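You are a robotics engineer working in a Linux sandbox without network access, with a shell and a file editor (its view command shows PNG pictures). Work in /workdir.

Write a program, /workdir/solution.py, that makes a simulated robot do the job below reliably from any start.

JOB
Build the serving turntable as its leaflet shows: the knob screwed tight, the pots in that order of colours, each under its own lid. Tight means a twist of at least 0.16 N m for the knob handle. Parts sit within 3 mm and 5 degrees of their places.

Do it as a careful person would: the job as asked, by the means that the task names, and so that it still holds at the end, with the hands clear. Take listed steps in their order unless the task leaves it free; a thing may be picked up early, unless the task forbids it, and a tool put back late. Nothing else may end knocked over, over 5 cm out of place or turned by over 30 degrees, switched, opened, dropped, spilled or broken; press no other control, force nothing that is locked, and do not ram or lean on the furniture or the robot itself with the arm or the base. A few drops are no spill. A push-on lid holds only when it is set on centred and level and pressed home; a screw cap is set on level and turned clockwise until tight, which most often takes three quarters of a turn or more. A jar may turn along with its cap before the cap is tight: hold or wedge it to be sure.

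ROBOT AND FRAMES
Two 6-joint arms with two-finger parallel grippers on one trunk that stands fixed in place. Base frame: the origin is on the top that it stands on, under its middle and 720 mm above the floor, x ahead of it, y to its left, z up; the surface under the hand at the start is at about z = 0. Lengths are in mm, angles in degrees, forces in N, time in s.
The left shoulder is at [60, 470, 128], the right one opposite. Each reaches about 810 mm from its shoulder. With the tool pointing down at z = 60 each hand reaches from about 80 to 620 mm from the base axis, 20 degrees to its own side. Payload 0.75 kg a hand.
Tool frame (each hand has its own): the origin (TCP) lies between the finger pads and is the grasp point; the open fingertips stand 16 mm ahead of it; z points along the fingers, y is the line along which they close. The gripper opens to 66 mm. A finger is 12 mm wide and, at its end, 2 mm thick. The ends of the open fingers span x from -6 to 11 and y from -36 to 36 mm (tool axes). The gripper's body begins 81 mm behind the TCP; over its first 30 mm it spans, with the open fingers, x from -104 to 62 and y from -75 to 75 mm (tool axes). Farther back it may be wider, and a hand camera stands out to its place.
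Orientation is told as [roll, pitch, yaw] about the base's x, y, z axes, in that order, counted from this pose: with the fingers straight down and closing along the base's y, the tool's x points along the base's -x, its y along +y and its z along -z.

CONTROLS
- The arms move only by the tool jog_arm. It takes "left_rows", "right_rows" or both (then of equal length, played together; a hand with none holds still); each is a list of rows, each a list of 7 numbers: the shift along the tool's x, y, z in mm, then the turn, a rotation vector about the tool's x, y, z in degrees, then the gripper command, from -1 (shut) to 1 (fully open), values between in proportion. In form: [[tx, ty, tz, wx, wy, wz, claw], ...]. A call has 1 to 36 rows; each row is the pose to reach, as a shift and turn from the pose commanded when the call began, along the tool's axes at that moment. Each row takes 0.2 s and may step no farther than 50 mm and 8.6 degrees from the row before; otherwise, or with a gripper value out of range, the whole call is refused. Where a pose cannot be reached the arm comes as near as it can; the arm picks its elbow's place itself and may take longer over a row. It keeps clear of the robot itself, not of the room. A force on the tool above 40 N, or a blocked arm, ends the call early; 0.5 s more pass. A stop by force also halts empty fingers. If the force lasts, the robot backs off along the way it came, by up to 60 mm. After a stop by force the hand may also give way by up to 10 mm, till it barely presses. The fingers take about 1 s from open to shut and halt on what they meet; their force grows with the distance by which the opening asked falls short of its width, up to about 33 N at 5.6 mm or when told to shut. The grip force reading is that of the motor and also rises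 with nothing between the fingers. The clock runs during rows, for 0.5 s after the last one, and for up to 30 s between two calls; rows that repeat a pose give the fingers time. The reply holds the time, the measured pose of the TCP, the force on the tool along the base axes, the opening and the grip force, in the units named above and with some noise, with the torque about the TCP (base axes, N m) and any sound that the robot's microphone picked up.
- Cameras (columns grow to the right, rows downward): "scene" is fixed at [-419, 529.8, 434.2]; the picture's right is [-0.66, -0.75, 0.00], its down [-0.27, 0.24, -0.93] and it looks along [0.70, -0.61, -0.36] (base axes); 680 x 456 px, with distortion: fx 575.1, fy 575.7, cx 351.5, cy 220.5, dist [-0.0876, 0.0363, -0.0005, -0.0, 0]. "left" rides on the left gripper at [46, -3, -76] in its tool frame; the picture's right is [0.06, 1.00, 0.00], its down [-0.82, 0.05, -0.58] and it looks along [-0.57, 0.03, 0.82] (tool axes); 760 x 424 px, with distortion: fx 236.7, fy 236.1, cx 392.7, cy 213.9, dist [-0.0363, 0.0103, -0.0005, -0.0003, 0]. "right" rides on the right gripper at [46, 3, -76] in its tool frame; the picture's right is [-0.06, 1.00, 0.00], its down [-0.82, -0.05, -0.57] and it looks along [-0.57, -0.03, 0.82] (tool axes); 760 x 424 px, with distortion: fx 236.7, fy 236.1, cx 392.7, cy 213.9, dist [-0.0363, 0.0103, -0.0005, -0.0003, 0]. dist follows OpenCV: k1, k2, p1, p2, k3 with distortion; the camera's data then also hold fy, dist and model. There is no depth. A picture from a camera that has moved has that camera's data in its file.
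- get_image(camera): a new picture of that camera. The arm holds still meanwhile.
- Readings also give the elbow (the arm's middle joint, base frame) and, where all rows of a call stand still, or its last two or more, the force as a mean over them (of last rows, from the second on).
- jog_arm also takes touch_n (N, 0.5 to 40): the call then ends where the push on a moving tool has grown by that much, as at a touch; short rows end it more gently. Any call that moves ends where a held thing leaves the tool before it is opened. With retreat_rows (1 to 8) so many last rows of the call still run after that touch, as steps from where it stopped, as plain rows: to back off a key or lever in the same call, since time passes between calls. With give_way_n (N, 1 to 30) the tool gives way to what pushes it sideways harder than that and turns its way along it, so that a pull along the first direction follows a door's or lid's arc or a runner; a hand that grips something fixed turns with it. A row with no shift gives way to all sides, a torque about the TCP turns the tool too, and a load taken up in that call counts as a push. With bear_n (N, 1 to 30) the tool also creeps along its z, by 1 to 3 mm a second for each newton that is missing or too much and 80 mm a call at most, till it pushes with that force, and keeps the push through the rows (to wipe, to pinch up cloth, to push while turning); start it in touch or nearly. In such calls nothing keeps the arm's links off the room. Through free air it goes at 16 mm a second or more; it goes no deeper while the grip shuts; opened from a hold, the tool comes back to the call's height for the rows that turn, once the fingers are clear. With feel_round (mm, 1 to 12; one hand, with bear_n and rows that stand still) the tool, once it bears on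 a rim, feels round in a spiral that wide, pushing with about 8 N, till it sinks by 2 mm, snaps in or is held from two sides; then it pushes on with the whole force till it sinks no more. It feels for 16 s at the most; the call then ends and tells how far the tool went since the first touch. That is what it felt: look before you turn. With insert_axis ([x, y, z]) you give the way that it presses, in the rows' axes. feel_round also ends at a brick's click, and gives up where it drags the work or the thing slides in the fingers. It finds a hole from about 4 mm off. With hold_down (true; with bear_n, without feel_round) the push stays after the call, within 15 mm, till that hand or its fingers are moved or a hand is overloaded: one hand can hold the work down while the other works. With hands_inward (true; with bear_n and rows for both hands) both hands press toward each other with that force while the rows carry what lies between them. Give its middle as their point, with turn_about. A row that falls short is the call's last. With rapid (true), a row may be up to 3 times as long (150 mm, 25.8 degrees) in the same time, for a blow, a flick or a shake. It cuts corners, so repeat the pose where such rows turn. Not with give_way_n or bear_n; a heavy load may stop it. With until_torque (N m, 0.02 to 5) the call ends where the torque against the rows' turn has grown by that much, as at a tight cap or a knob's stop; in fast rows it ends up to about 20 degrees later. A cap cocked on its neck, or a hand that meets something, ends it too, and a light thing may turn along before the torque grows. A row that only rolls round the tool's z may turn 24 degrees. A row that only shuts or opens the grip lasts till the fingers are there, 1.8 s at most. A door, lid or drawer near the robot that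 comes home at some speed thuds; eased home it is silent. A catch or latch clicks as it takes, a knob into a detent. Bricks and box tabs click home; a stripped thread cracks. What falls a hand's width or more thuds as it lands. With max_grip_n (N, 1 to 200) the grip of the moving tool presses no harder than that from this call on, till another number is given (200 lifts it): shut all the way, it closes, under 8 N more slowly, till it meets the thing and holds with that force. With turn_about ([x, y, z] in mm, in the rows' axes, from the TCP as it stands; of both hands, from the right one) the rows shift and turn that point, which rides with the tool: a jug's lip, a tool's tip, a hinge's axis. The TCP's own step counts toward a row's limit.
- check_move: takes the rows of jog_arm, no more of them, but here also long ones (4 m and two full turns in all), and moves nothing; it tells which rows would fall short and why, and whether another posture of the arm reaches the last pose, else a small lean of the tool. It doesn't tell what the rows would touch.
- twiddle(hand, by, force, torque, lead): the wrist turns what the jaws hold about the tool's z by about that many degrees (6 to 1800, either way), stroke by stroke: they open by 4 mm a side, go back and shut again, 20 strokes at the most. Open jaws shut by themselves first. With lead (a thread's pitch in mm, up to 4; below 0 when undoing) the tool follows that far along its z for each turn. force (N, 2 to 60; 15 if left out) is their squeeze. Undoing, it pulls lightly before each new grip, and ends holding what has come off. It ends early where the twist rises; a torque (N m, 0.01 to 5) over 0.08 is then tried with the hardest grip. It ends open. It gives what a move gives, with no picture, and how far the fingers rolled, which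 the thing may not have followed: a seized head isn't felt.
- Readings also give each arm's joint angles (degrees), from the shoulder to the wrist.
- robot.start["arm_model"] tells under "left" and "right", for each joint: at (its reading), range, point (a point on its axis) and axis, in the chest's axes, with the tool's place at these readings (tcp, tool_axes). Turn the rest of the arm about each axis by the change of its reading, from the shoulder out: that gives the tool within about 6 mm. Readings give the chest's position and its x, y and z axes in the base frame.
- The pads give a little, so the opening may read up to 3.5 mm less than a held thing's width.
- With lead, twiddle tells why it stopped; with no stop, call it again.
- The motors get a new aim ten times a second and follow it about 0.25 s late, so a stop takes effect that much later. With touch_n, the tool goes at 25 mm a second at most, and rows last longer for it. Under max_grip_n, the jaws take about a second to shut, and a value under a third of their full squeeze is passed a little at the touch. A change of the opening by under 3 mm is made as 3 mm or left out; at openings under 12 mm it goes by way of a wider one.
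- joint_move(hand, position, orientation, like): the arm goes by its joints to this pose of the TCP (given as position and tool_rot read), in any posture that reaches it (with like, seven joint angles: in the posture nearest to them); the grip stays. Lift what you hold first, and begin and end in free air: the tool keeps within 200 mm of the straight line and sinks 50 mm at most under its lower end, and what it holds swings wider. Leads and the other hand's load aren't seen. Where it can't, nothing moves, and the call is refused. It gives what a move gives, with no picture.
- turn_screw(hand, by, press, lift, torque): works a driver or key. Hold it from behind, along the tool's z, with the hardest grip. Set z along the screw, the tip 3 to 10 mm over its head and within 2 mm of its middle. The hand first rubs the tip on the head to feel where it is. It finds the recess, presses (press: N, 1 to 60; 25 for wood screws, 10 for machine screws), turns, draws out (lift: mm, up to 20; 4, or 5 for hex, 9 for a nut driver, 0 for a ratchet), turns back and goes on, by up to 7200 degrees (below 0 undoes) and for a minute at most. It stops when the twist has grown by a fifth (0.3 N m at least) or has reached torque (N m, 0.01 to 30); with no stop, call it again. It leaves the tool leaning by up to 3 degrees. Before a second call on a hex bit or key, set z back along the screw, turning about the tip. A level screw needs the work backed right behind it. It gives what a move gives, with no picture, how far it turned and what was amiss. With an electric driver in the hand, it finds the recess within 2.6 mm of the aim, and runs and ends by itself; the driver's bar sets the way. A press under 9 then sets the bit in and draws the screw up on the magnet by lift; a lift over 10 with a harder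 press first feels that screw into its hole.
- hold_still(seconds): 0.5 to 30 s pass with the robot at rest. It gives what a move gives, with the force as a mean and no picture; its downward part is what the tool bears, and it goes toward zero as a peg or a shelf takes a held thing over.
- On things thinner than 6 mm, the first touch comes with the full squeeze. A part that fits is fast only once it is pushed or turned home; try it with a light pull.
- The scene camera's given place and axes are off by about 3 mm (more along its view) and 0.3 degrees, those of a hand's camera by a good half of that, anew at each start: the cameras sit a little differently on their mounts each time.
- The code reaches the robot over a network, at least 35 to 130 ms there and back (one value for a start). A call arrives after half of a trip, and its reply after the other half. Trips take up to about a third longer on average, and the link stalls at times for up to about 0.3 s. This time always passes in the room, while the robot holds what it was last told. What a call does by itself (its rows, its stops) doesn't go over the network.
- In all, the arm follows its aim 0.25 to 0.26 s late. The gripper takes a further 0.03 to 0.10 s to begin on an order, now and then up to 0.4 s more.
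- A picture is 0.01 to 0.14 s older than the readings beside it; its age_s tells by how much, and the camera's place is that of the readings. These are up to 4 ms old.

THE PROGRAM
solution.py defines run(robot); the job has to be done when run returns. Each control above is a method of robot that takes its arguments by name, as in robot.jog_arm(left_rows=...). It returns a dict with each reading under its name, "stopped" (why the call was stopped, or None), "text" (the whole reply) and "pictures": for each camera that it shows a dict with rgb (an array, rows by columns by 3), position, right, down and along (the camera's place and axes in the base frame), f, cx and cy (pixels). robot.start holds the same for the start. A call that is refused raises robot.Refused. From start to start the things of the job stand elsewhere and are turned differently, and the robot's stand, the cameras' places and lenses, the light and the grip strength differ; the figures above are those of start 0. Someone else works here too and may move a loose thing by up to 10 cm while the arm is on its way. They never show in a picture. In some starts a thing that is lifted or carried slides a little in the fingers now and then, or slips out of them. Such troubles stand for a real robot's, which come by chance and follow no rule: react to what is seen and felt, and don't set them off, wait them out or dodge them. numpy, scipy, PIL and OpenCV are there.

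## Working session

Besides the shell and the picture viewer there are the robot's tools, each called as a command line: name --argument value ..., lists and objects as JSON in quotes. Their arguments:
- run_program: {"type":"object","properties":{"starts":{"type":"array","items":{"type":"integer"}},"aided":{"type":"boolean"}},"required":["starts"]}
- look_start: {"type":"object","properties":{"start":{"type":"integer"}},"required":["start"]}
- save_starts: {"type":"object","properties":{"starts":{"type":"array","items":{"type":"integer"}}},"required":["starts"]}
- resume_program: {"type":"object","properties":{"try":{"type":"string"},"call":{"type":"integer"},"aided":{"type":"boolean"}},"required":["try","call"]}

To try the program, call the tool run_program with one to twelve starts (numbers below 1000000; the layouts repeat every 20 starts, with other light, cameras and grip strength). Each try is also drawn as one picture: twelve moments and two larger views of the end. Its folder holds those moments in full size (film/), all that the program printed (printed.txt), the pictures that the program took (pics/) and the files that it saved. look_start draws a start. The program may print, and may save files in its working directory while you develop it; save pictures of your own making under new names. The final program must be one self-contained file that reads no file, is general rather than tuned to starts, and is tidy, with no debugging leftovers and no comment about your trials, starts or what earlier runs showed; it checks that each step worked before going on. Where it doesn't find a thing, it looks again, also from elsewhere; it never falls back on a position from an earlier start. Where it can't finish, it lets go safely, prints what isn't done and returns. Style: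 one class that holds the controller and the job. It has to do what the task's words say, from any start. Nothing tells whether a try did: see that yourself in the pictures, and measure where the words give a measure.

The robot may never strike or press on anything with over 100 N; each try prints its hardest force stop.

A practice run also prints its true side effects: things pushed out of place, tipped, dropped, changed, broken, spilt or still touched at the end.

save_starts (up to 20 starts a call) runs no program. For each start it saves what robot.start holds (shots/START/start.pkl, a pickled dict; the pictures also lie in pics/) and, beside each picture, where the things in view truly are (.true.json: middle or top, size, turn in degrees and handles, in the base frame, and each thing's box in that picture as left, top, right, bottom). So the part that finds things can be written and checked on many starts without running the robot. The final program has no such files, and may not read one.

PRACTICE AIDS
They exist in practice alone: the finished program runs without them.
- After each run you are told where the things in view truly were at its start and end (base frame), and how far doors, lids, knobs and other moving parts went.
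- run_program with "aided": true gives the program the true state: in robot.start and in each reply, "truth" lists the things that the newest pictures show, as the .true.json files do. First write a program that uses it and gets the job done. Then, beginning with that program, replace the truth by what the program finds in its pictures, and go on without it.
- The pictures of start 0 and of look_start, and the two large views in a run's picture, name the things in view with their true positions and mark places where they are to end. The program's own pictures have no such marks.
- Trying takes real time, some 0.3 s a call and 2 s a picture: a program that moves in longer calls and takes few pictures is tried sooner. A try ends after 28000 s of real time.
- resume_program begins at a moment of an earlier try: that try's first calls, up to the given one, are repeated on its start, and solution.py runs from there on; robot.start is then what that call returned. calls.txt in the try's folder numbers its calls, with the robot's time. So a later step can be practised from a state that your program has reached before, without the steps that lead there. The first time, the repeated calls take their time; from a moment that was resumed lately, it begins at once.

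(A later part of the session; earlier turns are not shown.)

```bash
cd /workdir/dev; sed -n 1,430p parts/f_job.py
```

```text
# ---------------------------------------------------------------- the job

# Hand poses (x, y, z, heading) of the left arm, mirrored for the right one, that together overlook its half.
LOOKOUTS = [(270, 70, 230, -20), (410, 240, 230, 0), (280, 300, 240, 0), (140, 210, 270, 0), (170, 100, 220, -30),
            (230, 430, 260, 0), (390, 400, 220, 0), (370, 130, 210, -10), (170, 300, 160, -20), (340, 330, 160, -20)]
PARK = (270, 390, 230, -10)
# Hand poses (distance from the base's axis, z, lean, roll) from which an arm is calibrated.
CHECKS = [(80, 185, 15, 0), (85, 170, 15, 45), (85, 170, 15, -45), (125, 140, 30, 0), (110, 130, 0, 0)]
# The knob's thread, the knob's place in a hand that turns it, and the last joint's angles at the ends of a stroke.
THREAD = 9.0
TURNING_GRIP = np.linalg.inv(shift(z=51) @ attitude(0))
STROKE = (-160, 135)
# How far a hand may lean when it stands the fallen knob up.
RIGHTING_LEANS = (50, -40, 60, -50, -30)
# The torque reading in N m at which the knob is tight: the 0.16 that is asked for, and the wrist's own friction.
TIGHT = 0.235
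# The distance from the shoulder within which pots and lids are set with ease.
NEAR = 540


def station(arm, x, y, z, heading):
    return within_reach(arm, shift(x, arm.side * y, z) @ attitude(arm.side * heading))


def hover_rise(thing):
    """How far above its grasp a hand has to be for its fingertips to clear a thing and its neighbours."""
    grasp = GRASPS[thing.kind]
    return max(thing.shape.top + 12, 55 - thing.rest[2, 3]) - grasp.height + TIP - grasp.pad[2]


def headroom(grasp):
    """How far above its seat a part begins to be lowered straight down."""
    return grasp.entry + min(30, grasp.hover)


def rise(arm, pose):
    return actual(arm, arm.joints)[2, 3] - pose[2, 3]


def grips(arm, thing):
    return abs(arm.width - GRASPS[thing.kind].width + 1) < 4


def check_hold(arm):
    if not grips(arm, arm.held):
        raise Setback(f'the {arm.held.name} has slipped out')


def with_grip(arm, rows):
    return {arm.name + '_rows': np.c_[rows, np.full(len(rows), 2 * arm.opening / OPEN - 1)].tolist()}


def falls_short(reply):
    return 'short' in reply['text'] or 'out of reach' in reply['text']


def loose(things):
    return [thing for thing in things if not thing.placed]


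def levelled(thing, pose):
    if thing.kind == 'leaflet':
        return shift(*pose[:2, 3]) @ thing.rest
    return shift(*pose[:2, 3]) @ thing.rest @ turn(z=bearing(pose[:3, 0]))


def convincing(result, support=0.57):
    return result.seen > 0.45 and result.support > support and np.linalg.norm(spot(result.relative)) < 480


def plainly_shown(view, thing):
    """Whether a picture has to show a thing well if it stands where it did."""
    sight_line = spot(view.pose) - spot(thing.pose)
    return np.linalg.norm(sight_line) < min(330, 1.4 * sight_line[2]) \
        and show(view, thing.shape.edges, thing.pose)[3].mean() > 0.85


class Unfinished(Exception):
    """The job can't go on."""


class Setback(Exception):
    """A step has to be begun again."""


class TurntableJob:
    def __init__(self, robot):
        self.robot = robot
        self.left, self.right = self.arms = [make_arm(robot.start, name) for name in ('left', 'right')]
        self.leaflet = make_thing('leaflet', 'printed brown')
        self.base = make_thing('base', 'dark brown')
        self.balls = [make_thing('ball', 'steel', BALL_BLOCK) for _ in RINGS]
        self.platter = make_thing('platter', 'brown')
        self.knob = make_thing('knob', 'walnut')
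        self.pots = {colour: make_thing('pot', colour) for colour in POT_COLOURS}
        self.lids = {colour: make_thing('lid', colour) for colour in POT_COLOURS}
        self.things = [self.base, self.leaflet, self.platter, *self.pots.values(), *self.lids.values(), self.knob,
                       *self.balls]
        self.order, self.holes, self.lead, self.thread = None, None, None, THREAD
        self.calibrated = self.tight = False
        self.sightings, self.stays = [], []
        self.reply = None
        self.read(robot.start)

    # ------------------------------------------------------------ moving

    def read(self, reply):
        self.reply = reply
        for arm in self.arms:
            joints = np.array(reply[arm.name + '_joint angles'])[JOINTS]
            arm.joints = solve(reported, arm, read_pose(reply, arm.name), joints)
            arm.width = reply[arm.name + '_grip_width']

    def sync(self, arm):
        """Makes the pose from which rows are counted a known one again: the one that holds the arm where it is."""
        aim = arm.joints + arm.lag.mean(0) * leverage(arm, arm.joints)
        pose = reported(arm, aim)
        angles = Rotation.from_matrix((pose @ FINGERS_DOWN)[:3, :3]).as_euler('xyz', degrees=True)
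        arm.aim = arm.joints
        self.read(self.robot.joint_move(hand=arm.name, position=spot(pose).tolist(), orientation=angles.tolist(),
                                        like=np.insert(arm.joints, 2, 0).tolist()))
        arm.aim = aim

    def send(self, arm, rows, aim, **options):
        """Plays rows that end at an aim for the joints, and tells whether all of them ran."""
        self.read(self.robot.jog_arm(**with_grip(arm, rows), **options))
        arm.aim = aim
        if self.reply['stopped'] or falls_short(self.reply):
            self.sync(arm)
            return False
        return True

    def play(self, arm, aims, **options):
        """Sends aims for the joints as rows, and tells whether all of them ran."""
        steps = [arm.aim]
        for aim in aims:
            way = between(*reported(arm, np.array([steps[-1], aim])))
            count = 1 + int(max(np.linalg.norm(way[:3]) / 45, np.linalg.norm(way[3:]) / 8))
            steps.extend(np.linspace(steps[-1], aim, count + 1)[1:])
        chunks = [np.array(steps[first:first + 36]) for first in range(1, len(steps), 36)]
        return all(self.send(arm, between(reported(arm, arm.aim), reported(arm, chunk)), chunk[-1], **options)
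                   for chunk in chunks)

    def roll(self, arm, angle, pace, **options):
        """Turns the last joint alone to an angle, and tells whether it got there."""
        way = angle - arm.aim[5]
        turns = [*np.linspace(0, way, int(abs(way) / pace) + 2)[1:], way, way]
        return self.send(arm, np.outer(turns, np.eye(6)[5]), np.append(arm.aim[:5], angle), **options)

    def drive(self, arm, poses, learn=0.4, **options):
        """Takes the tool through true poses, aiming each joint past them by as much as it has been trailing."""
        start = goal = turned = arm.joints
        aims = []
        for pose in poses:
            goal = solve(actual, arm, pose, goal)
            moving = np.abs(goal - turned) > 0.03
            arm.sense, turned = np.where(moving, goal > turned, arm.sense), np.where(moving, goal, turned)
            aims.append(goal + arm.lag[arm.sense, range(6)] * leverage(arm, goal))
        arm.parked = False
        if not self.play(arm, aims + aims[-1:], **options):
            return False
        miss = np.clip((goal - arm.joints) / leverage(arm, goal), -0.8, 0.8)
        arm.lag[arm.sense, range(6)] += learn * miss * (np.abs(goal - start) > 0.03)
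        return True

    def move(self, arm, goal, pace=10, **options):
        return self.drive(arm, line(actual(arm, arm.joints), goal, pace), **options)

    def press(self, arm, depth):
        """Aims the tool below what it rests on; the soft joints turn each millimetre into about a newton."""
        self.move(arm, shift(z=-depth) @ actual(arm, arm.joints), learn=0)

    def permitted(self, arm, poses):
        """Whether the robot, which keeps its hands off its own body, would let one pass through these true poses."""
        joints, aims = arm.joints, []
        for pose in poses:
            joints = solve(actual, arm, pose, joints)
            aims.append(joints + arm.lag.mean(0) * leverage(arm, joints))
        rows = between(reported(arm, arm.aim), reported(arm, np.array(aims)))
        return not falls_short(self.robot.check_move(**with_grip(arm, rows[::-1 - len(rows) // 37][::-1])))

    def travel(self, arm, goals, depth=0.0):
        other = self.arms[arm is self.left]
        if not other.parked and not other.held:
            self.park(other)
        return self.go(arm, goals, depth)

    def go(self, arm, goals, depth=0.0):
        """Goes to the first of the goals to which, and down to a depth below which, the way is clear; returns it."""
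        for goal in islice(goals, 70):
            poses = route(arm, goal, self.obstacles())
            below = moved(goal, grid(4, 4)[::2] - (0, 0, depth)) if depth else []
            if poses and self.permitted(arm, [*poses, *below]):
                if not self.drive(arm, poses):
                    raise Setback(f'the {arm.name} hand was stopped on its way')
                return goal
        raise Setback(f'the {arm.name} hand finds no clear way')

    def park(self, arm):
        self.go(arm, [station(arm, *PARK)])
        arm.parked = True

    def settle(self, arm, goal, tolerance=0.35):
        """Nudges the tool until it stands over a goal, leaving alone what is already near enough."""
        for _ in range(6):
            now, aim = actual(arm, arm.joints), goal.copy()
            if np.linalg.norm(between(now, goal)[3:]) < 0.7:
                aim[:3, :3] = now[:3, :3]
            if abs(now[2, 3] - goal[2, 3]) < max(1.2, tolerance):
                aim[2, 3] = now[2, 3]
            if np.abs(between(now, aim)).max() < tolerance:
                break
            self.move(arm, aim, learn=0.3)

    def set_opening(self, arm, opening, width=None):
        """Moves the fingers, and gives them more time if they haven't come to the width that is expected."""
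        arm.opening = opening
        for _ in range(2):
            self.play(arm, [arm.aim])
            if abs(arm.width - (width or opening)) < 3:
                return

    # ------------------------------------------------------------ seeing

    def obstacles(self, target=None):
        left_out = [target, *(arm.held for arm in self.arms)]
        return [thing for thing in self.things if thing.pose is not None and all(thing is not one for one in left_out)]

    def look(self, arm):
        picture = self.robot.get_image(camera=arm.name)['pictures'][arm.name]
        arm.joints = solve(reported, arm, camera_pose(picture) @ np.linalg.inv(arm.given_mount), arm.joints)
        view = make_view(picture, None)
        view.arm, view.joints, view.width = arm, arm.joints, arm.width
        self.orient(view)
        arm.table = view.table = table_shade(view, arm.table)
        return view

    def orient(self, view):
        view.tool = actual(view.arm, view.joints)
        view.pose = view.tool @ true_mount(view.arm)
        for arm in self.arms:
            if arm.held:
                arm.held.pose = actual(arm, arm.joints) @ arm.grip

    def measure(self, view, thing, span, spread=(50, 50, 1.5, .3, .3, 20)):
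        expected = shift(*view.pose[:2, 3]) @ thing.rest @ turn(z=thing.yaw) if thing.pose is None else thing.pose
        if thing.kind == 'ball':
            spread = (50, 50, .3, .3, .3, 1)
        if thing is self.platter and self.order:
            thing.shape = platter_shape([self.pots[colour].placed * (POT_SEAT + 42 + 2 * self.lids[colour].placed)
                                         for colour in self.order])
        cover_up(view, [other for other in self.things if other.pose is not None], thing)
        shapes = [SHAPES['knob'], SHAPES['fallen knob']] if thing is self.knob else [thing.shape]
        results = [find(view, shape, thing.colour, expected, span, spread) for shape in shapes]
        return max(filter(None, results), key=lambda result: result.support * min(result.seen, 0.8), default=None)

    def sight(self, view, thing, span=12):
        """Looks for a thing near where it was, and notes where it is; a far view doesn't overrule what is known."""
        result = self.measure(view, thing, span)
        if result:
            if thing.kind in ('base', 'platter', 'pot', 'lid') and not thing.placed and convincing(result, 0.65):
                if thing.stay is not None and apart(result.pose, self.stays[thing.stay]) > 7:
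                    thing.stay = None
                self.record(view, thing, result)
            if not thing.sure or np.linalg.norm(spot(result.relative)) < 300:
                thing.shape = result.shape
                self.put(thing, view.pose @ result.relative)
        return result

    def record(self, view, thing, result):
        """Adds a sighting of a thing that stands level at a known height to the calibration."""
        if thing.stay is None:
            thing.stay = len(self.stays)
            self.stays.append(levelled(thing, result.pose))
        result.hand, result.stay, result.joints = int(view.arm is self.right), thing.stay, view.joints
        self.sightings.append(result)
        misses = calibrate(self.arms, self.sightings, self.stays)
        self.orient(view)
        return misses

    def put(self, thing, pose):
        """Notes where a thing is; what sits on it goes along."""
        thing.pose = levelled(thing, pose)
        thing.yaw = bearing(pose[:3, 0]) * (thing is not self.leaflet)
        for other in self.things:
            if other.host is thing:
                self.put(other, thing.pose @ other.seat)

    def calibrate_arm(self, arm):
        """Finds the errors of an arm's readings from pictures of the base in several postures."""
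        base, rough = self.base, (50, 50, 8, 3, 3, 20)
        for lookout in [LOOKOUTS[0], *LOOKOUTS]:
            self.travel(arm, [shift(z=max(0, 220 - lookout[2])) @ station(arm, *lookout)])
            view, base.stay, count, pictures = self.look(arm), None, len(self.sightings), []
            result = self.measure(view, base, 300, rough)
            if result is None:
                continue
            for check in [None, *CHECKS]:
                if check:
                    distance, height, lean, roll = check
                    heading = bearing(spot(base.pose) - arm.shoulder)
                    pose = shift(*base.pose[:2, 3], height) @ turn(z=heading) @ shift(x=-distance) @ attitude(0, lean)
                    self.travel(arm, [within_reach(arm, pose @ turn(z=share * roll)) for share in (1, 0.5, 0)])
                    view = self.look(arm)
                    result = self.measure(view, base, 45, rough)
                pictures.append(view.picture)
                if result:
                    misses = self.record(view, base, result)
                    self.put(base, self.stays[base.stay])
            if len(self.sightings) - count > 4 and misses[count:].max() < 12:
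                arm.mount = shift(*camera_offset(pictures, arm.given_mount)) @ arm.given_mount
                calibrate(self.arms, self.sightings, self.stays)
                return
            del self.sightings[count:]
            arm.errors = np.zeros_like(arm.errors)
        raise Unfinished('the base was not found')

    def calibrate_arms(self):
        for arm in self.arms:
            self.sync(arm)
        self.calibrate_arm(self.left)
        first = self.base.stay
        self.calibrate_arm(self.right)
        if apart(self.stays[first], self.stays[self.base.stay]) < 35:
            for sighting in self.sightings:
                sighting.stay = first
            self.base.stay = first
            calibrate(self.arms, self.sightings, self.stays)
        self.put(self.base, self.stays[self.base.stay])
        self.base.sure = self.calibrated = True

    def scan(self, view, focus, refuted):
        """Measures again what lies loose, and looks all over the picture for what is missing or has gone."""
        for thing in self.things:
            if thing.host or thing is self.leaflet and self.order:
                continue
            if thing.pose is not None:
                result = self.sight(view, thing)
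                if result and convincing(result):
                    thing.sure = True
                    if thing is self.leaflet:
                        self.order = read_colours(view, result)
                elif thing is focus or not result and plainly_shown(view, thing):
                    thing.pose, thing.sure, self.lead = None, False, spot(thing.pose)
            if not thing.sure and (thing.pose is None or not result):
                self.discover(view, thing, refuted)

    def discover(self, view, thing, refuted):
        """Looks all over a picture for a thing, at each height at which it may lie."""
        guess, rest, thing.pose = thing.pose, thing.rest, None
        for height in (BALL_BLOCK, 0, BALL_SEAT) if thing.kind == 'ball' and self.holes else [self.floor(thing, None)]:
            thing.rest = rest if thing is self.leaflet else shift(z=height)
            result = self.measure(view, thing, 400)
            if result and result.seen > 0.45 and self.floor(thing, result.pose) == height \
                    and (thing.placed or gaps(spot(result.pose)[None] + (0, 0, 60), self.obstacles()) > -9) \
                    and (convincing(result) or guess is None and all(apart(result.pose, pose) > 25 for pose in refuted)):
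                thing.shape = result.shape
                return self.put(thing, result.pose)
        thing.pose, thing.rest = guess, rest

    def floor(self, thing, pose):
        """The height at which a thing rests if it lies at a place."""
        if thing.kind != 'ball':
            return PLATTER_SEAT * (thing is self.base.host)
        if self.holes is None or any(apart(pose, hole) < 9 for hole in self.holes):
            return BALL_BLOCK
        return BALL_SEAT * (self.base.pose is not None and apart(pose, self.base.pose) < 98)

    def overlook(self, point, arm=None, roll=0):
        """An arm, and poses in free air, the best first, from which its camera has a good view of a point."""
        arm = arm or min(self.arms, key=lambda arm: np.linalg.norm(point - arm.shoulder))
        above = shift(*point) @ shift(z=160) @ turn(z=bearing(point - arm.shoulder))
        poses = [within_reach(arm, above @ shift(x=-back) @ attitude(0, back / 6) @ turn(z=roll))
                 for back in (0, 60, -60, 120, 180)]
        return arm, sorted(poses, key=lambda pose: -min(15, room(pose, OPEN, self.obstacles())))

    def look_over(self, point, arm=None, roll=0):
        arm, poses = self.overlook(point, arm, roll)
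        arm.opening = OPEN
        self.travel(arm, poses)
        return self.look(arm)

    def search(self):
        """Looks from one lookout after the other, and closer at what is doubtful, till every part is found."""
        lookouts = [(arm, [station(arm, *lookout)]) for lookouts in (LOOKOUTS[:4], LOOKOUTS[4:])
                    for arm in (self.right, self.left) for lookout in lookouts]
        if self.holes and self.lead is not None:
            lookouts.sort(key=lambda lookout: apart(lookout[1][0], shift(*self.lead)))
            lookouts.insert(0, self.overlook(self.lead))
        refuted = []
        for count in range(60):
            wanted = [thing for thing in self.things if not thing.sure or thing is self.leaflet and not self.order]
            focus = next((thing for thing in wanted if thing.pose is not None), None)
            if not wanted:
                self.holes = self.holes or [ball.pose for ball in self.balls]
                return
            if focus and (self.holes or count >= 8):
                refuted.append(focus.pose)
                arm, poses = self.overlook(spot(focus.pose))
            elif lookouts:
                focus, (arm, poses) = None, lookouts.pop(0)
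            else:
                break
            arm.opening = OPEN
            try:
                self.travel(arm, poses)
            except Setback:
                pass
            self.scan(self.look(arm), focus, refuted)
        raise Unfinished('these were not found: ' + ', '.join(thing.name for thing in wanted))

    def locate(self, view, thing):
        """Measures where a thing is now, or the turntable that bears it; looks again from higher up if need be."""
        arm = view.arm
        if thing.kind == 'pot' and thing.placed and not self.lids[thing.colour].placed and self.sight(view, thing):
            return
        while thing.host:
            thing = thing.host
        if self.sight(view, thing):
            return
        start = actual(arm, arm.joints)
        self.move(arm, shift(z=15) @ start)
        self.move(arm, within_reach(arm, shift(z=70) @ start), 20)
        if not self.sight(self.look(arm), thing):
            thing.sure, self.lead = False, spot(thing.pose)
            raise Setback(f'the {thing.name} is not where it was')
        self.go(arm, [start])

    def seated(self, view, thing):
        """Whether a picture shows a placed part in its seat. For the knob it notes how far that is screwed down."""
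```

```bash
cd /workdir/dev; sed -n 430,843p parts/f_job.py
```

```text
        """Whether a picture shows a placed part in its seat. For the knob it notes how far that is screwed down."""
        if thing is not self.knob:
            result = self.measure(view, thing, 6, (5, 5, 4, 4, 4, 5))
            return bool(result) and apart(result.pose, thing.pose) < 6.5 and slant(result.pose) < 6 \
                and abs(result.pose[2, 3] - thing.pose[2, 3]) < 3
        cover_up(view, self.obstacles(), thing)
        result = find_along(view, thing, (-2 - self.thread, THREAD + 2 - self.thread), 0.4, 0.3)
        if result.seen < 0.45 or result.support < 0.45:
            return False
        self.set_thread(result.pose[2, 3] - PLATTER_SEAT - KNOB_SEAT)
        return True

    def set_thread(self, left):
        """Notes how much thread the knob has left to go."""
        self.thread = np.clip(left, 0, THREAD)
        self.knob.seat = shift(z=KNOB_SEAT + self.thread)
        self.knob.rest = shift(z=PLATTER_SEAT) @ self.knob.seat
        self.put(self.platter, self.platter.pose)

    def confirm(self, arm, things):
        """Checks from here, and then from elsewhere, that parts sit in their seats; those that don't are loose."""
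        centre = spot(self.base.pose, (0, 0, 40 * self.platter.placed))
        for roll in (None, 0, 70, -70):
            view = self.look(arm) if roll is None else self.look_over(centre, arm, roll)
            self.sight(view, self.base.host or self.base)
            things = [thing for thing in things if not self.seated(view, thing)]
            if not things:
                return
        for thing in things:
            thing.placed, thing.host, thing.sure, self.lead = False, None, False, spot(thing.pose)
        raise Setback('not in its seat: ' + ', '.join(thing.name for thing in things))

    # ------------------------------------------------------------ taking and setting down

    def ways(self, arm, thing, point):
        """Costs and poses, the best first, of a hand that takes a thing such that it can set it on a point."""
        grasp, others = GRASPS[thing.kind], self.obstacles(thing)

        def leaning(lean):
            grip = grip_for(thing.kind, lean)
            for setting, _ in islice(holds(arm, point, grip, grasp.opening, headroom(grasp), others), 1):
                for taking, tool in holds(arm, spot(thing.pose), grip, grasp.opening, hover_rise(thing), others,
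                                          thing.tried):
                    yield taking + setting + abs(lean) / 8, tool

        return merge(*map(leaning, grasp.leans), key=lambda way: way[0])

    def effort(self, arm, thing, point):
        return next(self.ways(arm, thing, point), [np.inf])[0]

    def approach(self, arm, thing, point):
        """Brings the open fingers round a thing, after a look from right above it."""
        arm.opening, height = GRASPS[thing.kind].opening, hover_rise(thing)
        for _ in range(3):
            planned = thing.pose
            hover = self.travel(arm, (shift(z=height) @ tool for _, tool in self.ways(arm, thing, point)), height)
            view = self.look(arm)
            self.locate(view, thing)
            for other in self.obstacles(thing):
                if other.kind in GRASPS and not other.placed and apart(other.pose, thing.pose) < 130:
                    self.sight(view, other)
            goal = shift(z=-height) @ shift(*(spot(thing.pose) - spot(planned))) @ hover
            if apart(planned, thing.pose) < 6 and room(goal, arm.opening, self.obstacles(thing)) > -3:
                thing.tried.append(heading_of(goal))
                return self.descend(arm, thing, goal, height)
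        raise Setback(f'the {thing.name} does not stay where it is seen')

    def descend(self, arm, thing, goal, height):
        above = shift(z=height - 8) @ goal
        if not self.drive(arm, [*line(actual(arm, arm.joints), above, 6), *line(above, goal, 9)]) \
                or np.linalg.norm(between(actual(arm, arm.joints), goal)[:3]) > 7:
            raise Setback(f'the hand did not get round the {thing.name}')
        self.settle(arm, goal, 0.9)

    def shut(self, arm, thing):
        self.set_opening(arm, 0.0, GRASPS[thing.kind].width - 1.5)
        if not grips(arm, thing):
            raise Setback(f'the {thing.name} was not gripped')

    def lift(self, arm, thing, pose):
        """Grips and lifts a thing that lies between the fingers at a pose."""
        arm.grip, arm.free_lag = np.linalg.inv(actual(arm, arm.joints)) @ pose, arm.lag.copy()
        arm.grip[1, 3] = 0
        arm.held, thing.origin, thing.stay = thing, thing.pose, None
        self.shut(arm, thing)
        self.move(arm, shift(z=12) @ actual(arm, arm.joints), 4)
        check_hold(arm)

    def take(self, arm, thing, point):
        self.approach(arm, thing, point)
        self.lift(arm, thing, thing.pose)

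    def measure_grip(self, view):
        """Measures how the held part lies in the hand; where that isn't plain, it is worth a second grip."""
        arm, thing = view.arm, view.arm.held
        sink, slide, tilt = GRASPS[thing.kind].slack
        cover_up(view, [thing], thing)
        result = find_along(view, thing, (-sink, 3), slide, tilt)
        if result.support > 0.45:
            arm.grip = np.linalg.inv(view.tool) @ result.pose
            self.orient(view)
        elif len(thing.tried) < 2:
            raise Setback(f'the {thing.name} has shifted in the fingers')
        return result

    def bring(self, arm, point, aside=0.0):
        """Carries the held part to above a point, or outward of it, and tells the hand's heading there."""
        grasp = GRASPS[arm.held.kind]

        def hover(tool):
            return max((within_reach(arm, shift(z=grasp.entry + grasp.hover) @ tool @ shift(y=side))
                        for side in (aside, -aside)), key=lambda pose: apart(pose, self.base.pose))

        ways = holds(arm, point, arm.grip, grasp.opening, headroom(grasp), self.obstacles())
        return heading_of(self.travel(arm, (hover(tool) for _, tool in ways)))

    def insert(self, arm, goal):
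        """Lowers the held part into its seat, feeling round where it catches, and tells whether it is in."""
        for aim, passed in GRASPS[arm.held.kind].stages:
            pressed = shift(z=aim) @ goal
            self.move(arm, pressed, 4, learn=0)
            for radius in (2.4, 3.6):
                if grips(arm, arm.held) and rise(arm, goal) > passed:
                    self.drive(arm, spiral(pressed, radius), learn=0)
            if not grips(arm, arm.held) or rise(arm, goal) > passed:
                return False
        return True

    def set_in(self, arm, host, seat):
        """Sets the held part in a seat of a host and keeps hold of it; tells the tool's pose with the part home."""
        thing, grasp = arm.held, GRASPS[arm.held.kind]
        for _ in range(grasp.tries):
            heading = self.bring(arm, spot(host.pose @ seat), grasp.aside)
            check_hold(arm)
            view = self.look(arm)
            if grasp.slack:
                self.measure_grip(view)
            if thing is not self.platter:
                self.locate(view, host)
            goal = tool_for(spot(host.pose @ seat), heading, arm.grip)
            above, over = shift(z=grasp.entry + 5) @ goal, shift(z=headroom(grasp)) @ goal
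            if self.drive(arm, [*line(actual(arm, arm.joints), over, 12), *line(over, above, 6)]):
                self.settle(arm, above, grasp.aim)
                if grips(arm, thing) and self.insert(arm, goal):
                    return goal
            check_hold(arm)
        raise Setback(f'the {thing.name} does not go in')

    def let_go(self, arm, thing):
        """Opens the fingers and lifts them clear of a thing."""
        self.set_opening(arm, GRASPS[thing.kind].opening)
        if arm.held:
            arm.held, arm.lag = None, arm.free_lag
        self.move(arm, within_reach(arm, shift(z=hover_rise(thing)) @ actual(arm, arm.joints)), 8)

    def leave(self, arm, host, seat):
        """Leaves the held part in its seat."""
        thing = arm.held
        thing.placed, thing.host, thing.seat, thing.tried = True, host, seat, []
        thing.rest = shift(z=(host.pose @ seat)[2, 3])
        self.put(thing, host.pose @ seat)
        self.let_go(arm, thing)

    def put_back(self, arm):
        """Sets the held part down where it was taken from."""
        thing, point = arm.held, spot(arm.held.origin)
        goal = tool_for(point, self.bring(arm, point), arm.grip)
        self.move(arm, shift(z=8) @ goal, 8)
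        self.settle(arm, shift(z=6) @ goal, 1.2)
        self.move(arm, goal, 3, learn=0)
        self.let_go(arm, thing)
        thing.pose = thing.origin

    def free_hands(self):
        """After a setback: puts back what is held, and lifts the open hands. What was handled is to be found again."""
        for arm in self.arms:
            thing = arm.held
            if thing:
                thing.sure, self.lead = False, spot(thing.origin)
                if grips(arm, thing):
                    self.put_back(arm)
                    continue
                self.lead = spot(actual(arm, arm.joints) @ arm.grip) * (1, 1, 0)
                thing.pose, arm.held, arm.lag = None, None, arm.free_lag
            if not arm.parked:
                if arm.opening == 0:
                    self.set_opening(arm, min(OPEN, max(arm.width + 14, 36)))
                tool = actual(arm, arm.joints)
                self.move(arm, within_reach(arm, shift(z=np.clip(170 - tool[2, 3], 0, 50)) @ tool))

    # ------------------------------------------------------------ the leaflet's steps

    def set_ball(self):
        """Sets a ball in the free ring that is farthest from the balls' side."""
        seat = max(self.free_rings(), key=lambda seat: apart(self.base.pose @ seat, shift(*self.left.shoulder)))
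        point = spot(self.base.pose @ seat)
        ball, arm = min(product(loose(self.balls), self.arms), key=lambda choice: self.effort(
            choice[1], choice[0], point) + choice[0].pose[1, 3] / 100 + (choice[1] is self.right))
        self.take(arm, ball, point)
        self.set_in(arm, self.base, seat)
        self.leave(arm, self.base, seat)
        self.confirm(arm, [ball])

    def free_rings(self):
        seats = [shift(*ring, BALL_SEAT) for ring in RINGS]
        return [seat for seat in seats if all(apart(seat, ball.seat) > 1 for ball in self.balls if ball.placed)]

    def set_platter(self):
        seat = shift(z=PLATTER_SEAT)
        arm = min(self.arms, key=lambda arm: self.effort(arm, self.platter, spot(self.base.pose @ seat)))
        self.locate(self.look_over(spot(self.base.pose), arm), self.base)
        self.confirm(arm, self.balls)
        self.take(arm, self.platter, spot(self.base.pose @ seat))
        self.set_in(arm, self.base, seat)
        pose = actual(arm, arm.joints) @ arm.grip
        # From now on the platter hides the base, which is therefore reckoned from it.
        self.base.host, self.base.seat = self.platter, np.linalg.inv(seat)
        self.platter.placed, self.platter.rest = True, seat
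        self.put(self.platter, pose)
        self.let_go(arm, self.platter)
        self.locate(self.look(arm), self.platter)

    def shortfall(self):
        """How far the spindle stands beyond the reach of the right hand pointing straight down."""
        pose = self.platter.pose @ shift(z=KNOB_SEAT + THREAD + hover_rise(self.knob) - 4) @ np.linalg.inv(TURNING_GRIP)
        return apart(pose, within_reach(self.right, pose))

    def draw_near(self):
        """Slides the turntable by its hub to where the knob can be turned with the wrist alone."""
        arm, platter = self.right, self.platter
        way = shift(*polar(self.shortfall() + 8, bearing(arm.shoulder - spot(platter.pose))))
        self.approach(arm, platter, spot(way @ platter.pose))
        self.shut(arm, platter)
        start = actual(arm, arm.joints)
        self.move(arm, way @ start, 3, learn=0)
        self.put(platter, actual(arm, arm.joints) @ np.linalg.inv(start) @ platter.pose)
        self.sync(arm)
        self.let_go(arm, platter)
        self.locate(self.look(arm), platter)

    def stand_up_knob(self):
        """Takes the fallen knob with the hand leaning one way, and sets it on its foot by leaning the other way."""
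        knob, opening = self.knob, GRASPS['knob'].opening
        view = self.look_over(spot(knob.pose))
        self.locate(view, knob)
        if knob.shape is SHAPES['knob']:
            return
        arm, pose, others = view.arm, knob.pose @ ON_ITS_SIDE, self.obstacles(knob)
        tools = [pose @ shift(z=41) @ attitude(180 * (lean > 0), lean) @ shift(-3.7, 0, -8) for lean in RIGHTING_LEANS]
        tools = [tool for tool in tools if room(tool, opening, others) > -3
                 and any(holds(arm, spot(knob.pose), np.linalg.inv(tool) @ pose, opening, 15, others))]
        arm.opening = opening
        self.descend(arm, knob, shift(z=-45) @ self.travel(arm, [shift(z=45) @ tool for tool in tools], 45), 45)
        knob.shape = SHAPES['knob']
        self.lift(arm, knob, pose)
        self.put_back(arm)

    def start_knob(self):
        """Stands the knob on the end of the spindle."""
        arm, seat = self.right, shift(z=KNOB_SEAT + THREAD)
        self.take(arm, self.knob, spot(self.platter.pose @ seat))
        self.set_in(arm, self.platter, seat)
        self.sync(arm)
        self.leave(arm, self.platter, seat)
        self.confirm(arm, [self.knob])

    def tighten_knob(self):
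        """Screws the knob down stroke by stroke, till the wrist feels the twist that is asked for and some more."""
        arm, knob, push = self.right, self.knob, 6
        self.approach(arm, knob, spot(knob.pose))
        for _ in range(14):
            self.roll(arm, STROKE[0], 22)
            view = self.look(arm)
            self.locate(view, knob)
            self.seated(view, knob)
            self.settle(arm, tool_for(spot(knob.pose), heading_of(actual(arm, arm.joints)), TURNING_GRIP), 0.7)
            self.shut(arm, knob)
            self.press(arm, 6)
            free = self.roll(arm, STROKE[1], 12, until_torque=0.12)
            if not grips(arm, knob):
                raise Setback('the fingers have slipped off the knob')
            if not free:
                self.press(arm, push)
                twist, push = np.median([self.twist(arm) for _ in range(3)]), min(push + 4, 16)
                self.sync(arm)
                if twist > TIGHT:
                    break
            self.set_opening(arm, GRASPS['knob'].opening)
        else:
            raise Setback('the knob does not get tight')
        self.let_go(arm, knob)
        self.confirm(arm, [knob])
        if self.thread > 3:
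            raise Setback('the knob is not down on the hub')
        self.tight = True

    def twist(self, arm):
        self.roll(arm, min(arm.aim[5] + 10, 170), 2.5)
        return abs(self.reply[arm.name + '_ft_torque'][2])

    def fill(self, seats):
        """Sets one of the parts, each given with its host and seat; turns the platter if none of those is near."""
        arm = self.right
        poses = [host.pose @ seat for _, host, seat in seats]
        near = [apart(pose, shift(*arm.shoulder)) < NEAR for pose in poses]
        if not any(near) and self.turn_platter(poses):
            return
        costs = [self.effort(arm, thing, spot(pose)) + 100 * (not close)
                 for (thing, _, _), pose, close in zip(seats, poses, near)]
        thing, host, seat = seats[np.argmin(costs)]
        self.take(arm, thing, spot(host.pose @ seat))
        self.set_in(arm, host, seat)
        self.leave(arm, host, seat)
        self.confirm(arm, [thing])

    def turn_platter(self, poses):
        """Turns the platter by one of its pots so as to bring the poses near, and tells whether there was a way."""
        arm = self.right

        def spin(angle):
            return self.platter.pose @ turn(z=angle) @ np.linalg.inv(self.platter.pose)

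        def distances(poses):
            return apart(np.array(poses), shift(*arm.shoulder))

        choices = [(np.maximum(distances(spin(angle) @ poses) - (NEAR - 25), 0).clip(0, 40).sum() + abs(angle) / 30,
                    angle, pot) for angle in range(-150, 151, 6) for pot in self.pots.values() if pot.placed
                   and distances([spin(angle * share) @ pot.pose for share in (0, 0.5, 1)]).max() < NEAR + 10
                   and distances(spin(angle) @ poses).min() < NEAR - 10]
        if not choices:
            return False
        _, angle, pot = min(choices, key=lambda choice: choice[0])
        self.approach(arm, pot, spot(pot.pose))
        self.shut(arm, pot)
        start = actual(arm, arm.joints)
        self.drive(arm, [spin(angle * share) @ start for share in eased(abs(angle) / 5)], learn=0)
        self.put(self.platter, self.platter.pose @ turn(z=heading_of(actual(arm, arm.joints)) - heading_of(start)))
        self.let_go(arm, pot)
        self.confirm(arm, [self.lids[pot.colour] if self.lids[pot.colour].placed else pot])
        return True

    def step(self):
        """Does what comes next, and tells whether the job is done."""
        if not self.calibrated:
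            self.calibrate_arms()
        self.search()
        if loose(self.balls):
            self.set_ball()
        elif not self.platter.placed:
            self.set_platter()
        elif not self.tight and self.shortfall() > 0:
            self.draw_near()
        elif self.knob.shape is SHAPES['fallen knob']:
            self.stand_up_knob()
        elif not self.knob.placed:
            self.start_knob()
        elif not self.tight:
            self.tighten_knob()
        elif loose(self.pots.values()):
            self.fill([(pot, self.platter, shift(*WELLS[self.order.index(pot.colour)], POT_SEAT))
                       for pot in loose(self.pots.values())])
        elif loose(self.lids.values()):
            self.fill([(lid, self.pots[lid.colour], shift(z=LID_SEAT)) for lid in loose(self.lids.values())])
        else:
            self.confirm(self.right, list(self.lids.values()))
            return True
        return False

    def assemble(self):
        setbacks = 0
        for _ in range(90):
            try:
                if setbacks:
                    self.free_hands()
                if self.step():
                    return
                setbacks = 0
            except (Setback, self.robot.Refused) as setback:
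                print(f'Setback: {setback}')
                setbacks += 1
                if setbacks > 7:
                    break
        raise Unfinished('there were too many setbacks')

    def withdraw(self):
        """Ends with both hands empty and clear of the work."""
        for action in (self.free_hands, *(partial(self.retire, arm) for arm in self.arms)):
            try:
                action()
            except (Setback, self.robot.Refused) as setback:
                print(f'Setback: {setback}')

    def retire(self, arm):
        """Parks an arm; a part that could not be put back is first set down right where it is."""
        if arm.held:
            tool = actual(arm, arm.joints)
            self.move(arm, shift(z=-spot(tool @ arm.grip)[2]) @ tool, 5, touch_n=8)
            self.let_go(arm, arm.held)
        if not arm.parked:
            self.park(arm)

    def run(self):
        try:
            self.assemble()
            print('The turntable is built.')
        except Unfinished as reason:
            parts = [thing.name for thing in loose(self.things) if thing.kind in GRASPS]
            print(f'Not done, as {reason}. Not placed: {", ".join(parts) or "nothing"}.',
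                  '' if self.tight else 'The knob is not tight.')
        self.withdraw()


def run(robot):
    TurntableJob(robot).run()
```

```bash
cd /workdir/dev; cat lab.py vw.py dg.py lg.sh ed.py; ls ../runs; nproc
```

```text
# development harness around the job: logging, overlays, checkpoints
import pickle,sys,time,traceback,copy,os
from job import *
import job
np.set_printoptions(precision=1,suppress=True,linewidth=220)
LOG=[None]
def note(*a):
    if LOG[0] is None: LOG[0]=open('log.txt','w')
    print(*a,file=LOG[0],flush=True)
def both(*a): print(*a); note(*a)
class Counter:
    def __init__(s,robot,n=0): s.r=robot; s.n=n; s.start=robot.start; s.Refused=robot.Refused; s.last=None; s.truth={}
    def __getattr__(s,k):
        f=getattr(s.r,k)
        def g(**a):
            s.n+=1
            try: r=f(**a)
            except s.Refused as e: both(f'  [{s.n}] REFUSED',str(e)[:200]); raise
            s.last=r; t=r.get('text','')
            if k=='check_move':
                if 'short' in t: note(f'  [{s.n}] refused way',t[t.find('row'):][:110])
            elif r.get('stopped') or 'reach' in t or 'short' in t: (note if 'torque grew' in str(r.get('stopped')) else both)(f'  [{s.n}] {k} STOP',(r.get('stopped') or t[max(0,t.find('short')-70):][:110]).replace('\n',' ')[:200])
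            if any(w in t.lower() for w in('sound','heard','click','thud')): both(f'  [{s.n}] SOUND',[l[:150] for l in t.split('\n') if any(w in l.lower() for w in('sound','heard','click','thud'))])
            return r
        return g
def overlay(v,items):
    im=v.picture['rgb'][...,::-1].copy()
    for edges,P,col in items:
        _,u,_,seen=show(v,edges,P)
        for x in u[seen].round().astype(int): im[min(max(x[1],0),423),min(max(x[0],0),759)]=col
    return im
def rs(r): return f'seen {r.seen:.2f} sup {r.support:.2f} like {r.likeness:.2f}'
class Lab(TurntableJob):
    verbose=True; until=None
    def log(s,*a): note(f'[{s.robot.n}|{s.reply["clock"]:.0f}s]',*a)
    def look(s,arm):
        v=super().look(arm); v.n=s.robot.n; p=dict(v.picture); p['rgb']=cv2.imencode('.png',p['rgb'])[1]
        pickle.dump(dict(picture=p,pose=v.pose,tool=v.tool,width=v.width,table=v.table,arm=arm.name,held=arm.held and arm.held.name,grip=arm.grip,things=[(t.kind,t.colour,t.pose,t.rest) for t in s.things]),open(f'v{v.n:04d}.pkl','wb'))
        s.log('look',arm.name,spot(v.tool)); return v
    def measure(s,view,thing,span,*a,**k):
        r=super().measure(view,thing,span,*a,**k)
        if r or span<100: s.log('  see' if span<100 else '  FIND',thing.name,'none' if r is None else 'FALLEN '*(r.shape is SHAPES['fallen knob'])+f'{spot(r.pose)} {rs(r)} tilt {slant(r.pose):.1f}'+(f' d={spot(r.pose)-spot(thing.pose)}' if thing.pose is not None else ''))
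        return r
    def measure_grip(s,view):
        g=view.arm.grip; r=super().measure_grip(view)
        if r: s.log('  grip',view.arm.held.name,f'{between(g,view.arm.grip)} sup {r.support:.2f} w {view.arm.width}' if r.support>.45 else f'sup {r.support:.2f} none')
        return r
    def set_thread(s,left):
        s.log('  thread %.1f'%left); super().set_thread(left)
    def state(s,arm,goal=None,tag=''):
        T=actual(arm,arm.joints); s.log(tag,'at',spot(T),'' if goal is None else f'err {spot(T)-spot(goal)} rot {between(goal,T)[3:]}','w',arm.width,'F',s.reply[arm.name+'_contact_force'],'T',s.reply[arm.name+'_ft_torque'])
    def shut(s,arm,thing):
        T=actual(arm,arm.joints); s.log('shut on',thing.name,'lean %.0f'%slant(T),'j6 %.0f'%arm.joints[5],'in tool',between(T,thing.pose@shift(z=GRASPS[thing.kind].height))[:3])
        try: super().shut(arm,thing)
        finally: s.log('  width',arm.width)
    def insert(s,arm,goal):
        s.state(arm,goal,'insert '+arm.held.name); s.goal=goal; ok=super().insert(arm,goal); s.goal=None; s.log('  inserted',ok); return ok
    def drive(s,arm,poses,*a,**k):
        ok=super().drive(arm,poses,*a,**k)
        if getattr(s,'goal',None) is not None: s.state(arm,s.goal,'    spiral' if len(poses)==33 else '    down')
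        return ok
    def roll(s,arm,angle,pace,**k):
        ok=super().roll(arm,angle,pace,**k)
        if angle>-150: s.state(arm,None,f'  roll {ok} j6 {arm.joints[5]:.0f}')
        return ok
    def free_hands(s):
        s.goal=None; super().free_hands()
    def step(s):
        s.save(s.robot.n)
        if s.until and s.until(s): raise Unfinished('stop asked')
        try: return super().step()
        except Setback as e: s.log('SETBACK',e); print(f'[{s.robot.n}]',end=' '); raise
    def search(s):
        n=s.robot.n; super().search()
        if s.robot.n>n: s.log('searched in',s.robot.n-n,'calls'); s.summary()
    def save(s,tag):
        d={k:v for k,v in s.__dict__.items() if k not in('robot','reply','until')}
        pickle.dump((s.robot.n,d),open(f'ck_{tag}.pkl','wb')); note('=== STEP',s.robot.n,'placed',sum(t.placed for t in s.things),'real %.0f'%(time.time()-T0))
    @classmethod
    def load(cls,robot,path):
        n,d=pickle.load(open(path,'rb')); s=cls.__new__(cls); s.__dict__.update(d); s.robot=Counter(robot,n); s.reply=robot.start
        for t in s.things: t.shape=SHAPES['fallen knob' if t.shape.period==360 else t.kind]
        if 'left_position' in robot.start: s.read(robot.start)
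        return s
    def summary(s):
        note('order',s.order); note('errors',s.left.errors,s.right.errors)
        note({t.name:None if t.pose is None else tuple(spot(t.pose)[:2].round().astype(int).tolist()) for t in s.things if t.kind!='ball'},[None if t.pose is None else tuple(spot(t.pose)[:2].round().astype(int).tolist()) for t in s.balls])
T0=time.time()
def full(robot): Lab(Counter(robot)).run()
from lab import *
from mont import *
import glob
def loadv(f):
    d=pickle.load(open(f,'rb'))
    if d['picture']['rgb'].ndim<3: d['picture']['rgb']=cv2.imdecode(d['picture']['rgb'],1)
    v=make_view(d['picture'],d['pose']); v.tool=d['tool']; v.width=d['width']; v.table=d['table']; v.d=d; T=[]
    for k,c,p,rest in d['things']:
        t=make_thing(k,c); t.pose=p; t.rest=rest; T.append(t)
    v.T=T; v.known=[t for t in T if t.pose is not None]; cover_up(v,[]); return v
def vfile(run,n): return glob.glob(f'/workdir/runs/{run}*/v{n:04d}.pkl')[0]
def vs(run): return [int(f[-8:-4]) for f in sorted(glob.glob(f'/workdir/runs/{run}*/v*.pkl'))]
def sheet(run,ns,cols=2,scale=1.0,ov=True,box=None):
    ims=[]
    for n in ns:
        v=loadv(vfile(run,n)); im=overlay(v,[(t.shape.edges,t.pose,(255,255,0)) for t in v.known] if ov else [])[::-1,::-1].copy()
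        ims.append(im if box is None else im[box[1]:box[3],box[0]:box[2]].copy())
    mont(ims,'/workdir/view/a.jpg',cols,scale,[str(n) for n in ns])
if __name__=='__main__': sheet(sys.argv[1],[int(x) for x in sys.argv[2:]])
import sys,glob,re
import numpy as np
for d in sorted(glob.glob(f'/workdir/runs/{sys.argv[1]}*')):
    L=open(d+'/log.txt').read().split('\n'); out=[]; ins=None; tw=[]; gr=[]; sp=[]; rf=[]
    for i,l in enumerate(L):
        n=re.match(r'\s*\[(\d+)',l); n=n and n[1]
        if 'searched in' in l: out.append(f'{n}:search '+l.split()[3])
        if 'SETBACK' in l: out.append(f'{n}:!'+l.split('SETBACK ')[1])
        if 'STOP' in l and 'torque grew' not in l: out.append(f'{n}:STOP '+l.split('): ')[-1][:28])
        if 'refused way' in l: rf.append(n)
        if 'SOUND' in l or 'REFUSED' in l: out.append(l.strip()[:90])
        if '] insert ' in l: ins=[l.split('insert ')[1].split(' at')[0],n,0]
        if 'spiral at' in l: ins[2]+=1
        if 'inserted' in l and (ins[2] or 'False' in l): sp.append(f'{ins[1]}:{ins[0]} s{ins[2]}'+('' if 'True' in l else ' FAIL'))
        if '  roll ' in l: tw.append(l.split(', ')[-1][:-1]+('*' if 'False' in l else ''))
        if '  grip ' in l:
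            if l.endswith('none'): gr.append(f'{n}:'+l.split('grip ')[1])
            else:
                x=np.array(l.split('[')[2].split(']')[0].split(),float)
                if np.abs(x[:2]).max()>2 or abs(x[2])>3 or np.abs(x[3:5]).max()>3.5: gr.append(f'{n}:'+l.split('grip ')[1].split(' [')[0]+str(x[:5].tolist()))
    print(d[14:],'|',' ; '.join(out)); print('   ins',sp,'refused',len(rf),rf[::6]); print('   twist',' '.join(tw)); print('   grip',gr)
#!/bin/bash
# lg.sh RUN FROM TO [pattern]
awk -v a=$2 -v b=$3 'match($0,/\[[0-9]+[]|]/){n=substr($0,RSTART+1,RLENGTH-2)+0} n>=a&&n<=b' /workdir/runs/$1/log.txt | grep -v "^{" | grep -E "${4:-.}" | cut -c1-${5:-165}
def sub(p,*pairs):
    p='/workdir/dev/parts/'+p; s=open(p).read()
    for a,b in pairs:
        assert s.count(a)==1,(p,a,s.count(a))
        s=s.replace(a,b)
    open(p,'w').write(s)
002_start1
003_start0
004_start0
005_start0
005_start3
005_start5
006_start1
006_start22
007_start106
007_start119
008_start203
008_start205
008_start208
008_start209
008_start215
008_start217
009_start1
010_start1
011_start1
012_start1
013_start1
014_start1
015_start1
016_start1
017_start1
018_start1
019_start1
020_start0
020_start19
021_start2
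021_start4
022_start6
022_start7
022_start8
022_start9
023_start8
024_start8
025_start8
026_start10
026_start6
026_start7
026_start9
2
```

```bash
cd /workdir/dev; ./lg.sh 026_start7 0 400 "ball|look" 150 | head -150
```

```text
[7|6s] look left [270.2  68.7 229.8]
[10|9s] look left [319.4  89.4 184.2]
[13|12s] look left [315.4  86.6 169.8]
[16|16s] look left [316.7  87.4 173.9]
[19|20s] look left [292.3 119.9 139.4]
[22|22s] look left [301.  107.4 129.6]
[27|30s] look right [269.2 -69.6 231.2]
[30|32s] look right [308.2 -69.6 184.3]
[33|36s] look right [298.4 -65.9 170.2]
[36|40s] look right [296.  -66.4 170.1]
[39|43s] look right [ 277.5 -101.4  140.3]
[42|46s] look right [284.4 -87.  130.3]
[45|49s] look right [270.9 -69.9 230.6]
[45|49s]   FIND ball [135.9 179.2  11. ] seen 1.00 sup 0.68 like 0.88 tilt 0.0
[45|49s]   FIND ball [163.8  77.7  11. ] seen 1.00 sup 0.68 like 0.87 tilt 0.0
[45|49s]   FIND ball [149.6 126.4  11. ] seen 1.00 sup 0.60 like 0.87 tilt 0.0
[48|54s] look right [ 410.  -239.3  229.6]
[48|54s]   see ball none
[48|54s]   see ball none
[48|54s]   see ball none
[51|58s] look right [ 281.1 -299.7  239.7]
[51|58s]   see ball none
[51|58s]   see ball none
[51|58s]   see ball none
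[54|62s] look right [ 140.3 -210.2  271.1]
[54|62s]   see ball [136.9 176.8  11. ] seen 1.00 sup 0.68 like 0.83 tilt 0.0 d=[ 1.  -2.3  0. ]
[54|62s]   see ball [163.7  75.7  11. ] seen 1.00 sup 0.57 like 0.83 tilt 0.0 d=[-0.1 -2.   0. ]
[54|62s]   see ball [150.3 126.7  11. ] seen 1.00 sup 0.64 like 0.85 tilt 0.0 d=[0.7 0.2 0. ]
[59|70s] look left [270.8  69.4 230.5]
[59|70s]   see ball none
[59|70s]   see ball none
[59|70s]   see ball none
[62|74s] look left [409.6 239.3 230.2]
[62|74s]   see ball none
[62|74s]   see ball none
[62|74s]   see ball none
[65|77s] look left [281.1 299.5 239.5]
[65|77s]   see ball none
[65|77s]   see ball none
[65|77s]   see ball none
[68|81s] look left [140. 210. 270.]
[68|81s]   see ball [133.2 179.1  11. ] seen 1.00 sup 0.72 like 0.82 tilt 0.0 d=[-3.7  2.3 -0. ]
[68|81s]   see ball [160.3  79.   11. ] seen 1.00 sup 0.60 like 0.82 tilt 0.0 d=[-3.4  3.3 -0. ]
[68|81s]   see ball [147.1 128.   11. ] seen 1.00 sup 0.53 like 0.83 tilt 0.0 d=[-3.2  1.3 -0. ]
[68|81s]   FIND ball [106.4 277.4  11. ] seen 1.00 sup 0.79 like 0.85 tilt 0.0
[68|81s]   FIND ball [ 93.  327.7  11. ] seen 1.00 sup 0.72 like 0.87 tilt 0.0
[68|81s]   FIND ball [119.7 227.7  11. ] seen 1.00 sup 0.68 like 0.81 tilt 0.0
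[73|88s] look right [ 517.2 -248.5  157.3]
[73|88s]   see ball none
[73|88s]   see ball none
[73|88s]   see ball none
[73|88s]   see ball none
[73|88s]   see ball none
[73|88s]   see ball none
[76|91s] look right [ 478.5 -175.6  161.7]
[76|91s]   see ball none
[76|91s]   see ball none
[76|91s]   see ball none
[76|91s]   see ball none
[76|91s]   see ball none
[76|91s]   see ball none
[79|94s] look right [ 404.2 -174.3  161.4]
[79|94s]   see ball none
[79|94s]   see ball none
[79|94s]   see ball none
[79|94s]   see ball none
[79|94s]   see ball none
[79|94s]   see ball none
[82|98s] look right [ 238.2 -361.4  160.7]
[82|98s]   see ball none
[82|98s]   see ball none
[82|98s]   see ball none
[82|98s]   see ball none
[82|98s]   see ball none
[82|98s]   see ball none
[85|101s] look right [ 144.6 -357.4  159.8]
[85|101s]   see ball none
[85|101s]   see ball none
[85|101s]   see ball none
[85|101s]   see ball none
[85|101s]   see ball none
[85|101s]   see ball none
[90|109s] look left [106.  276.9 171.8]
[90|109s]   see ball [134.5 179.4  11. ] seen 1.00 sup 0.64 like 0.88 tilt 0.0 d=[1.3 0.3 0. ]
[90|109s]   see ball [160.4  80.3  11. ] seen 1.00 sup 0.76 like 0.84 tilt 0.0 d=[ 0.1  1.2 -0. ]
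[90|109s]   see ball [147.1 130.4  11. ] seen 1.00 sup 0.76 like 0.87 tilt 0.0 d=[-3.2  3.7 -0. ]
[90|109s]   see ball [107.7 279.7  11. ] seen 1.00 sup 0.53 like 0.87 tilt 0.0 d=[ 1.2  2.3 -0. ]
[90|109s]   FIND ball [106.8 279.1  11. ] seen 1.00 sup 0.57 like 0.88 tilt 0.0
[90|109s]   see ball [ 94.1 328.7  11. ] seen 1.00 sup 0.76 like 0.88 tilt 0.0 d=[1.1 1.  0. ]
[90|109s]   see ball [121.4 229.6  11. ] seen 1.00 sup 0.68 like 0.88 tilt 0.0 d=[1.8 1.9 0. ]
[95|118s] look right [170.5 -98.6 218. ]
[95|118s]   see ball none
[95|118s]   see ball none
[95|118s]   see ball none
[95|118s]   see ball none
[95|118s]   see ball none
[98|122s] look right [ 228.5 -429.   259.2]
[98|122s]   see ball none
[98|122s]   see ball none
[98|122s]   see ball none
[98|122s]   see ball none
[98|122s]   see ball none
[101|125s] look right [ 390.9 -400.8  220.4]
[101|125s]   see ball none
[101|125s]   see ball none
[101|125s]   see ball none
[101|125s]   see ball none
[101|125s]   see ball none
[104|128s] look right [ 369.4 -129.6  209. ]
[104|128s]   see ball none
[104|128s]   see ball none
[104|128s]   see ball none
[104|128s]   see ball none
[104|128s]   see ball none
[107|132s] look right [ 169.5 -298.   160.2]
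[107|132s]   see ball none
[107|132s]   see ball none
[107|132s]   see ball none
[107|132s]   see ball none
[107|132s]   see ball none
[110|135s] look right [ 341.8 -331.5  161.4]
[110|135s]   see ball none
[110|135s]   see ball none
[110|135s]   see ball none
[110|135s]   FIND ball [628.8 -83.5  11. ] seen 1.00 sup 0.53 like 0.54 tilt 0.0
[110|135s]   see ball none
[110|135s]   see ball none
[113|140s] look right [ 513.7 -162.8  168.2]
[113|140s]   see ball none
[113|140s]   see ball none
[113|140s]   see ball none
[113|140s]   see ball none
[113|140s]   see ball none
[113|140s]   see ball none
[118|147s] look left [170.2  99.9 216.6]
[118|147s]   see ball [134.2 175.8  11. ] seen 1.00 sup 0.79 like 0.82 tilt 0.0 d=[-0.2 -3.6  0. ]
[118|147s]   see ball [160.6  77.5  11. ] seen 1.00 sup 0.76 like 0.80 tilt 0.0 d=[ 0.3 -1.5 -0. ]
[118|147s]   see ball [148.2 125.4  11. ] seen 1.00 sup 0.72 like 0.83 tilt 0.0 d=[-2.1 -1.3  0. ]
[118|147s]   FIND ball [485.3 481.7  11. ] seen 0.83 sup 0.58 like 0.57 tilt 0.0
[118|147s]   see ball none
[118|147s]   see ball none
[121|152s] look left [485.9 482.9 167.9]
[121|152s]   see ball none
[121|152s]   see ball none
[121|152s]   see ball none
[121|152s]   see ball none
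[121|152s]   FIND ball [549.6 520.4  11. ] seen 1.00 sup 0.60 like 0.53 tilt 0.0
[121|152s]   see ball none
[121|152s]   see ball none
[124|156s] look left [230.3 428.3 260.8]
```

```bash
cd /workdir/runs; for d in 020_start0 020_start19 021_start2 021_start4 022_start6 022_start7 022_start8 022_start9 026_start10 026_start6 026_start7 026_start9; do echo $d $(grep -c . $d/log.txt) $(grep "searched in" $d/log.txt | head -3 | awk '{print $4}'); done; ls 026_start7 | head -30; cat 026_start7/printed.txt
```

```text
020_start0 1094 53 4 4
020_start19 648 22
021_start2 815 31 9
021_start4 871 43 2
022_start6 368 27
022_start7 680 35
022_start8 691 25
022_start9 645 25
026_start10 637 36 6
026_start6 780 61 6 6
026_start7 547
026_start9 642 39 6
calls.txt
ck_0.pkl
film
film.png
log.txt
pics
printed.txt
solution.py
v0007.pkl
v0010.pkl
v0013.pkl
v0016.pkl
v0019.pkl
v0022.pkl
v0027.pkl
v0030.pkl
v0033.pkl
v0036.pkl
v0039.pkl
v0042.pkl
v0045.pkl
v0048.pkl
v0051.pkl
v0054.pkl
v0059.pkl
v0062.pkl
v0065.pkl
v0068.pkl
v0073.pkl
v0076.pkl
Not done, as these were not found: ball. Not placed: platter, red pot, green pot, yellow pot, blue pot, white pot, red lid, green lid, yellow lid, blue lid, white lid, knob, ball, ball, ball, ball, ball, ball. The knob is not tight.
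```

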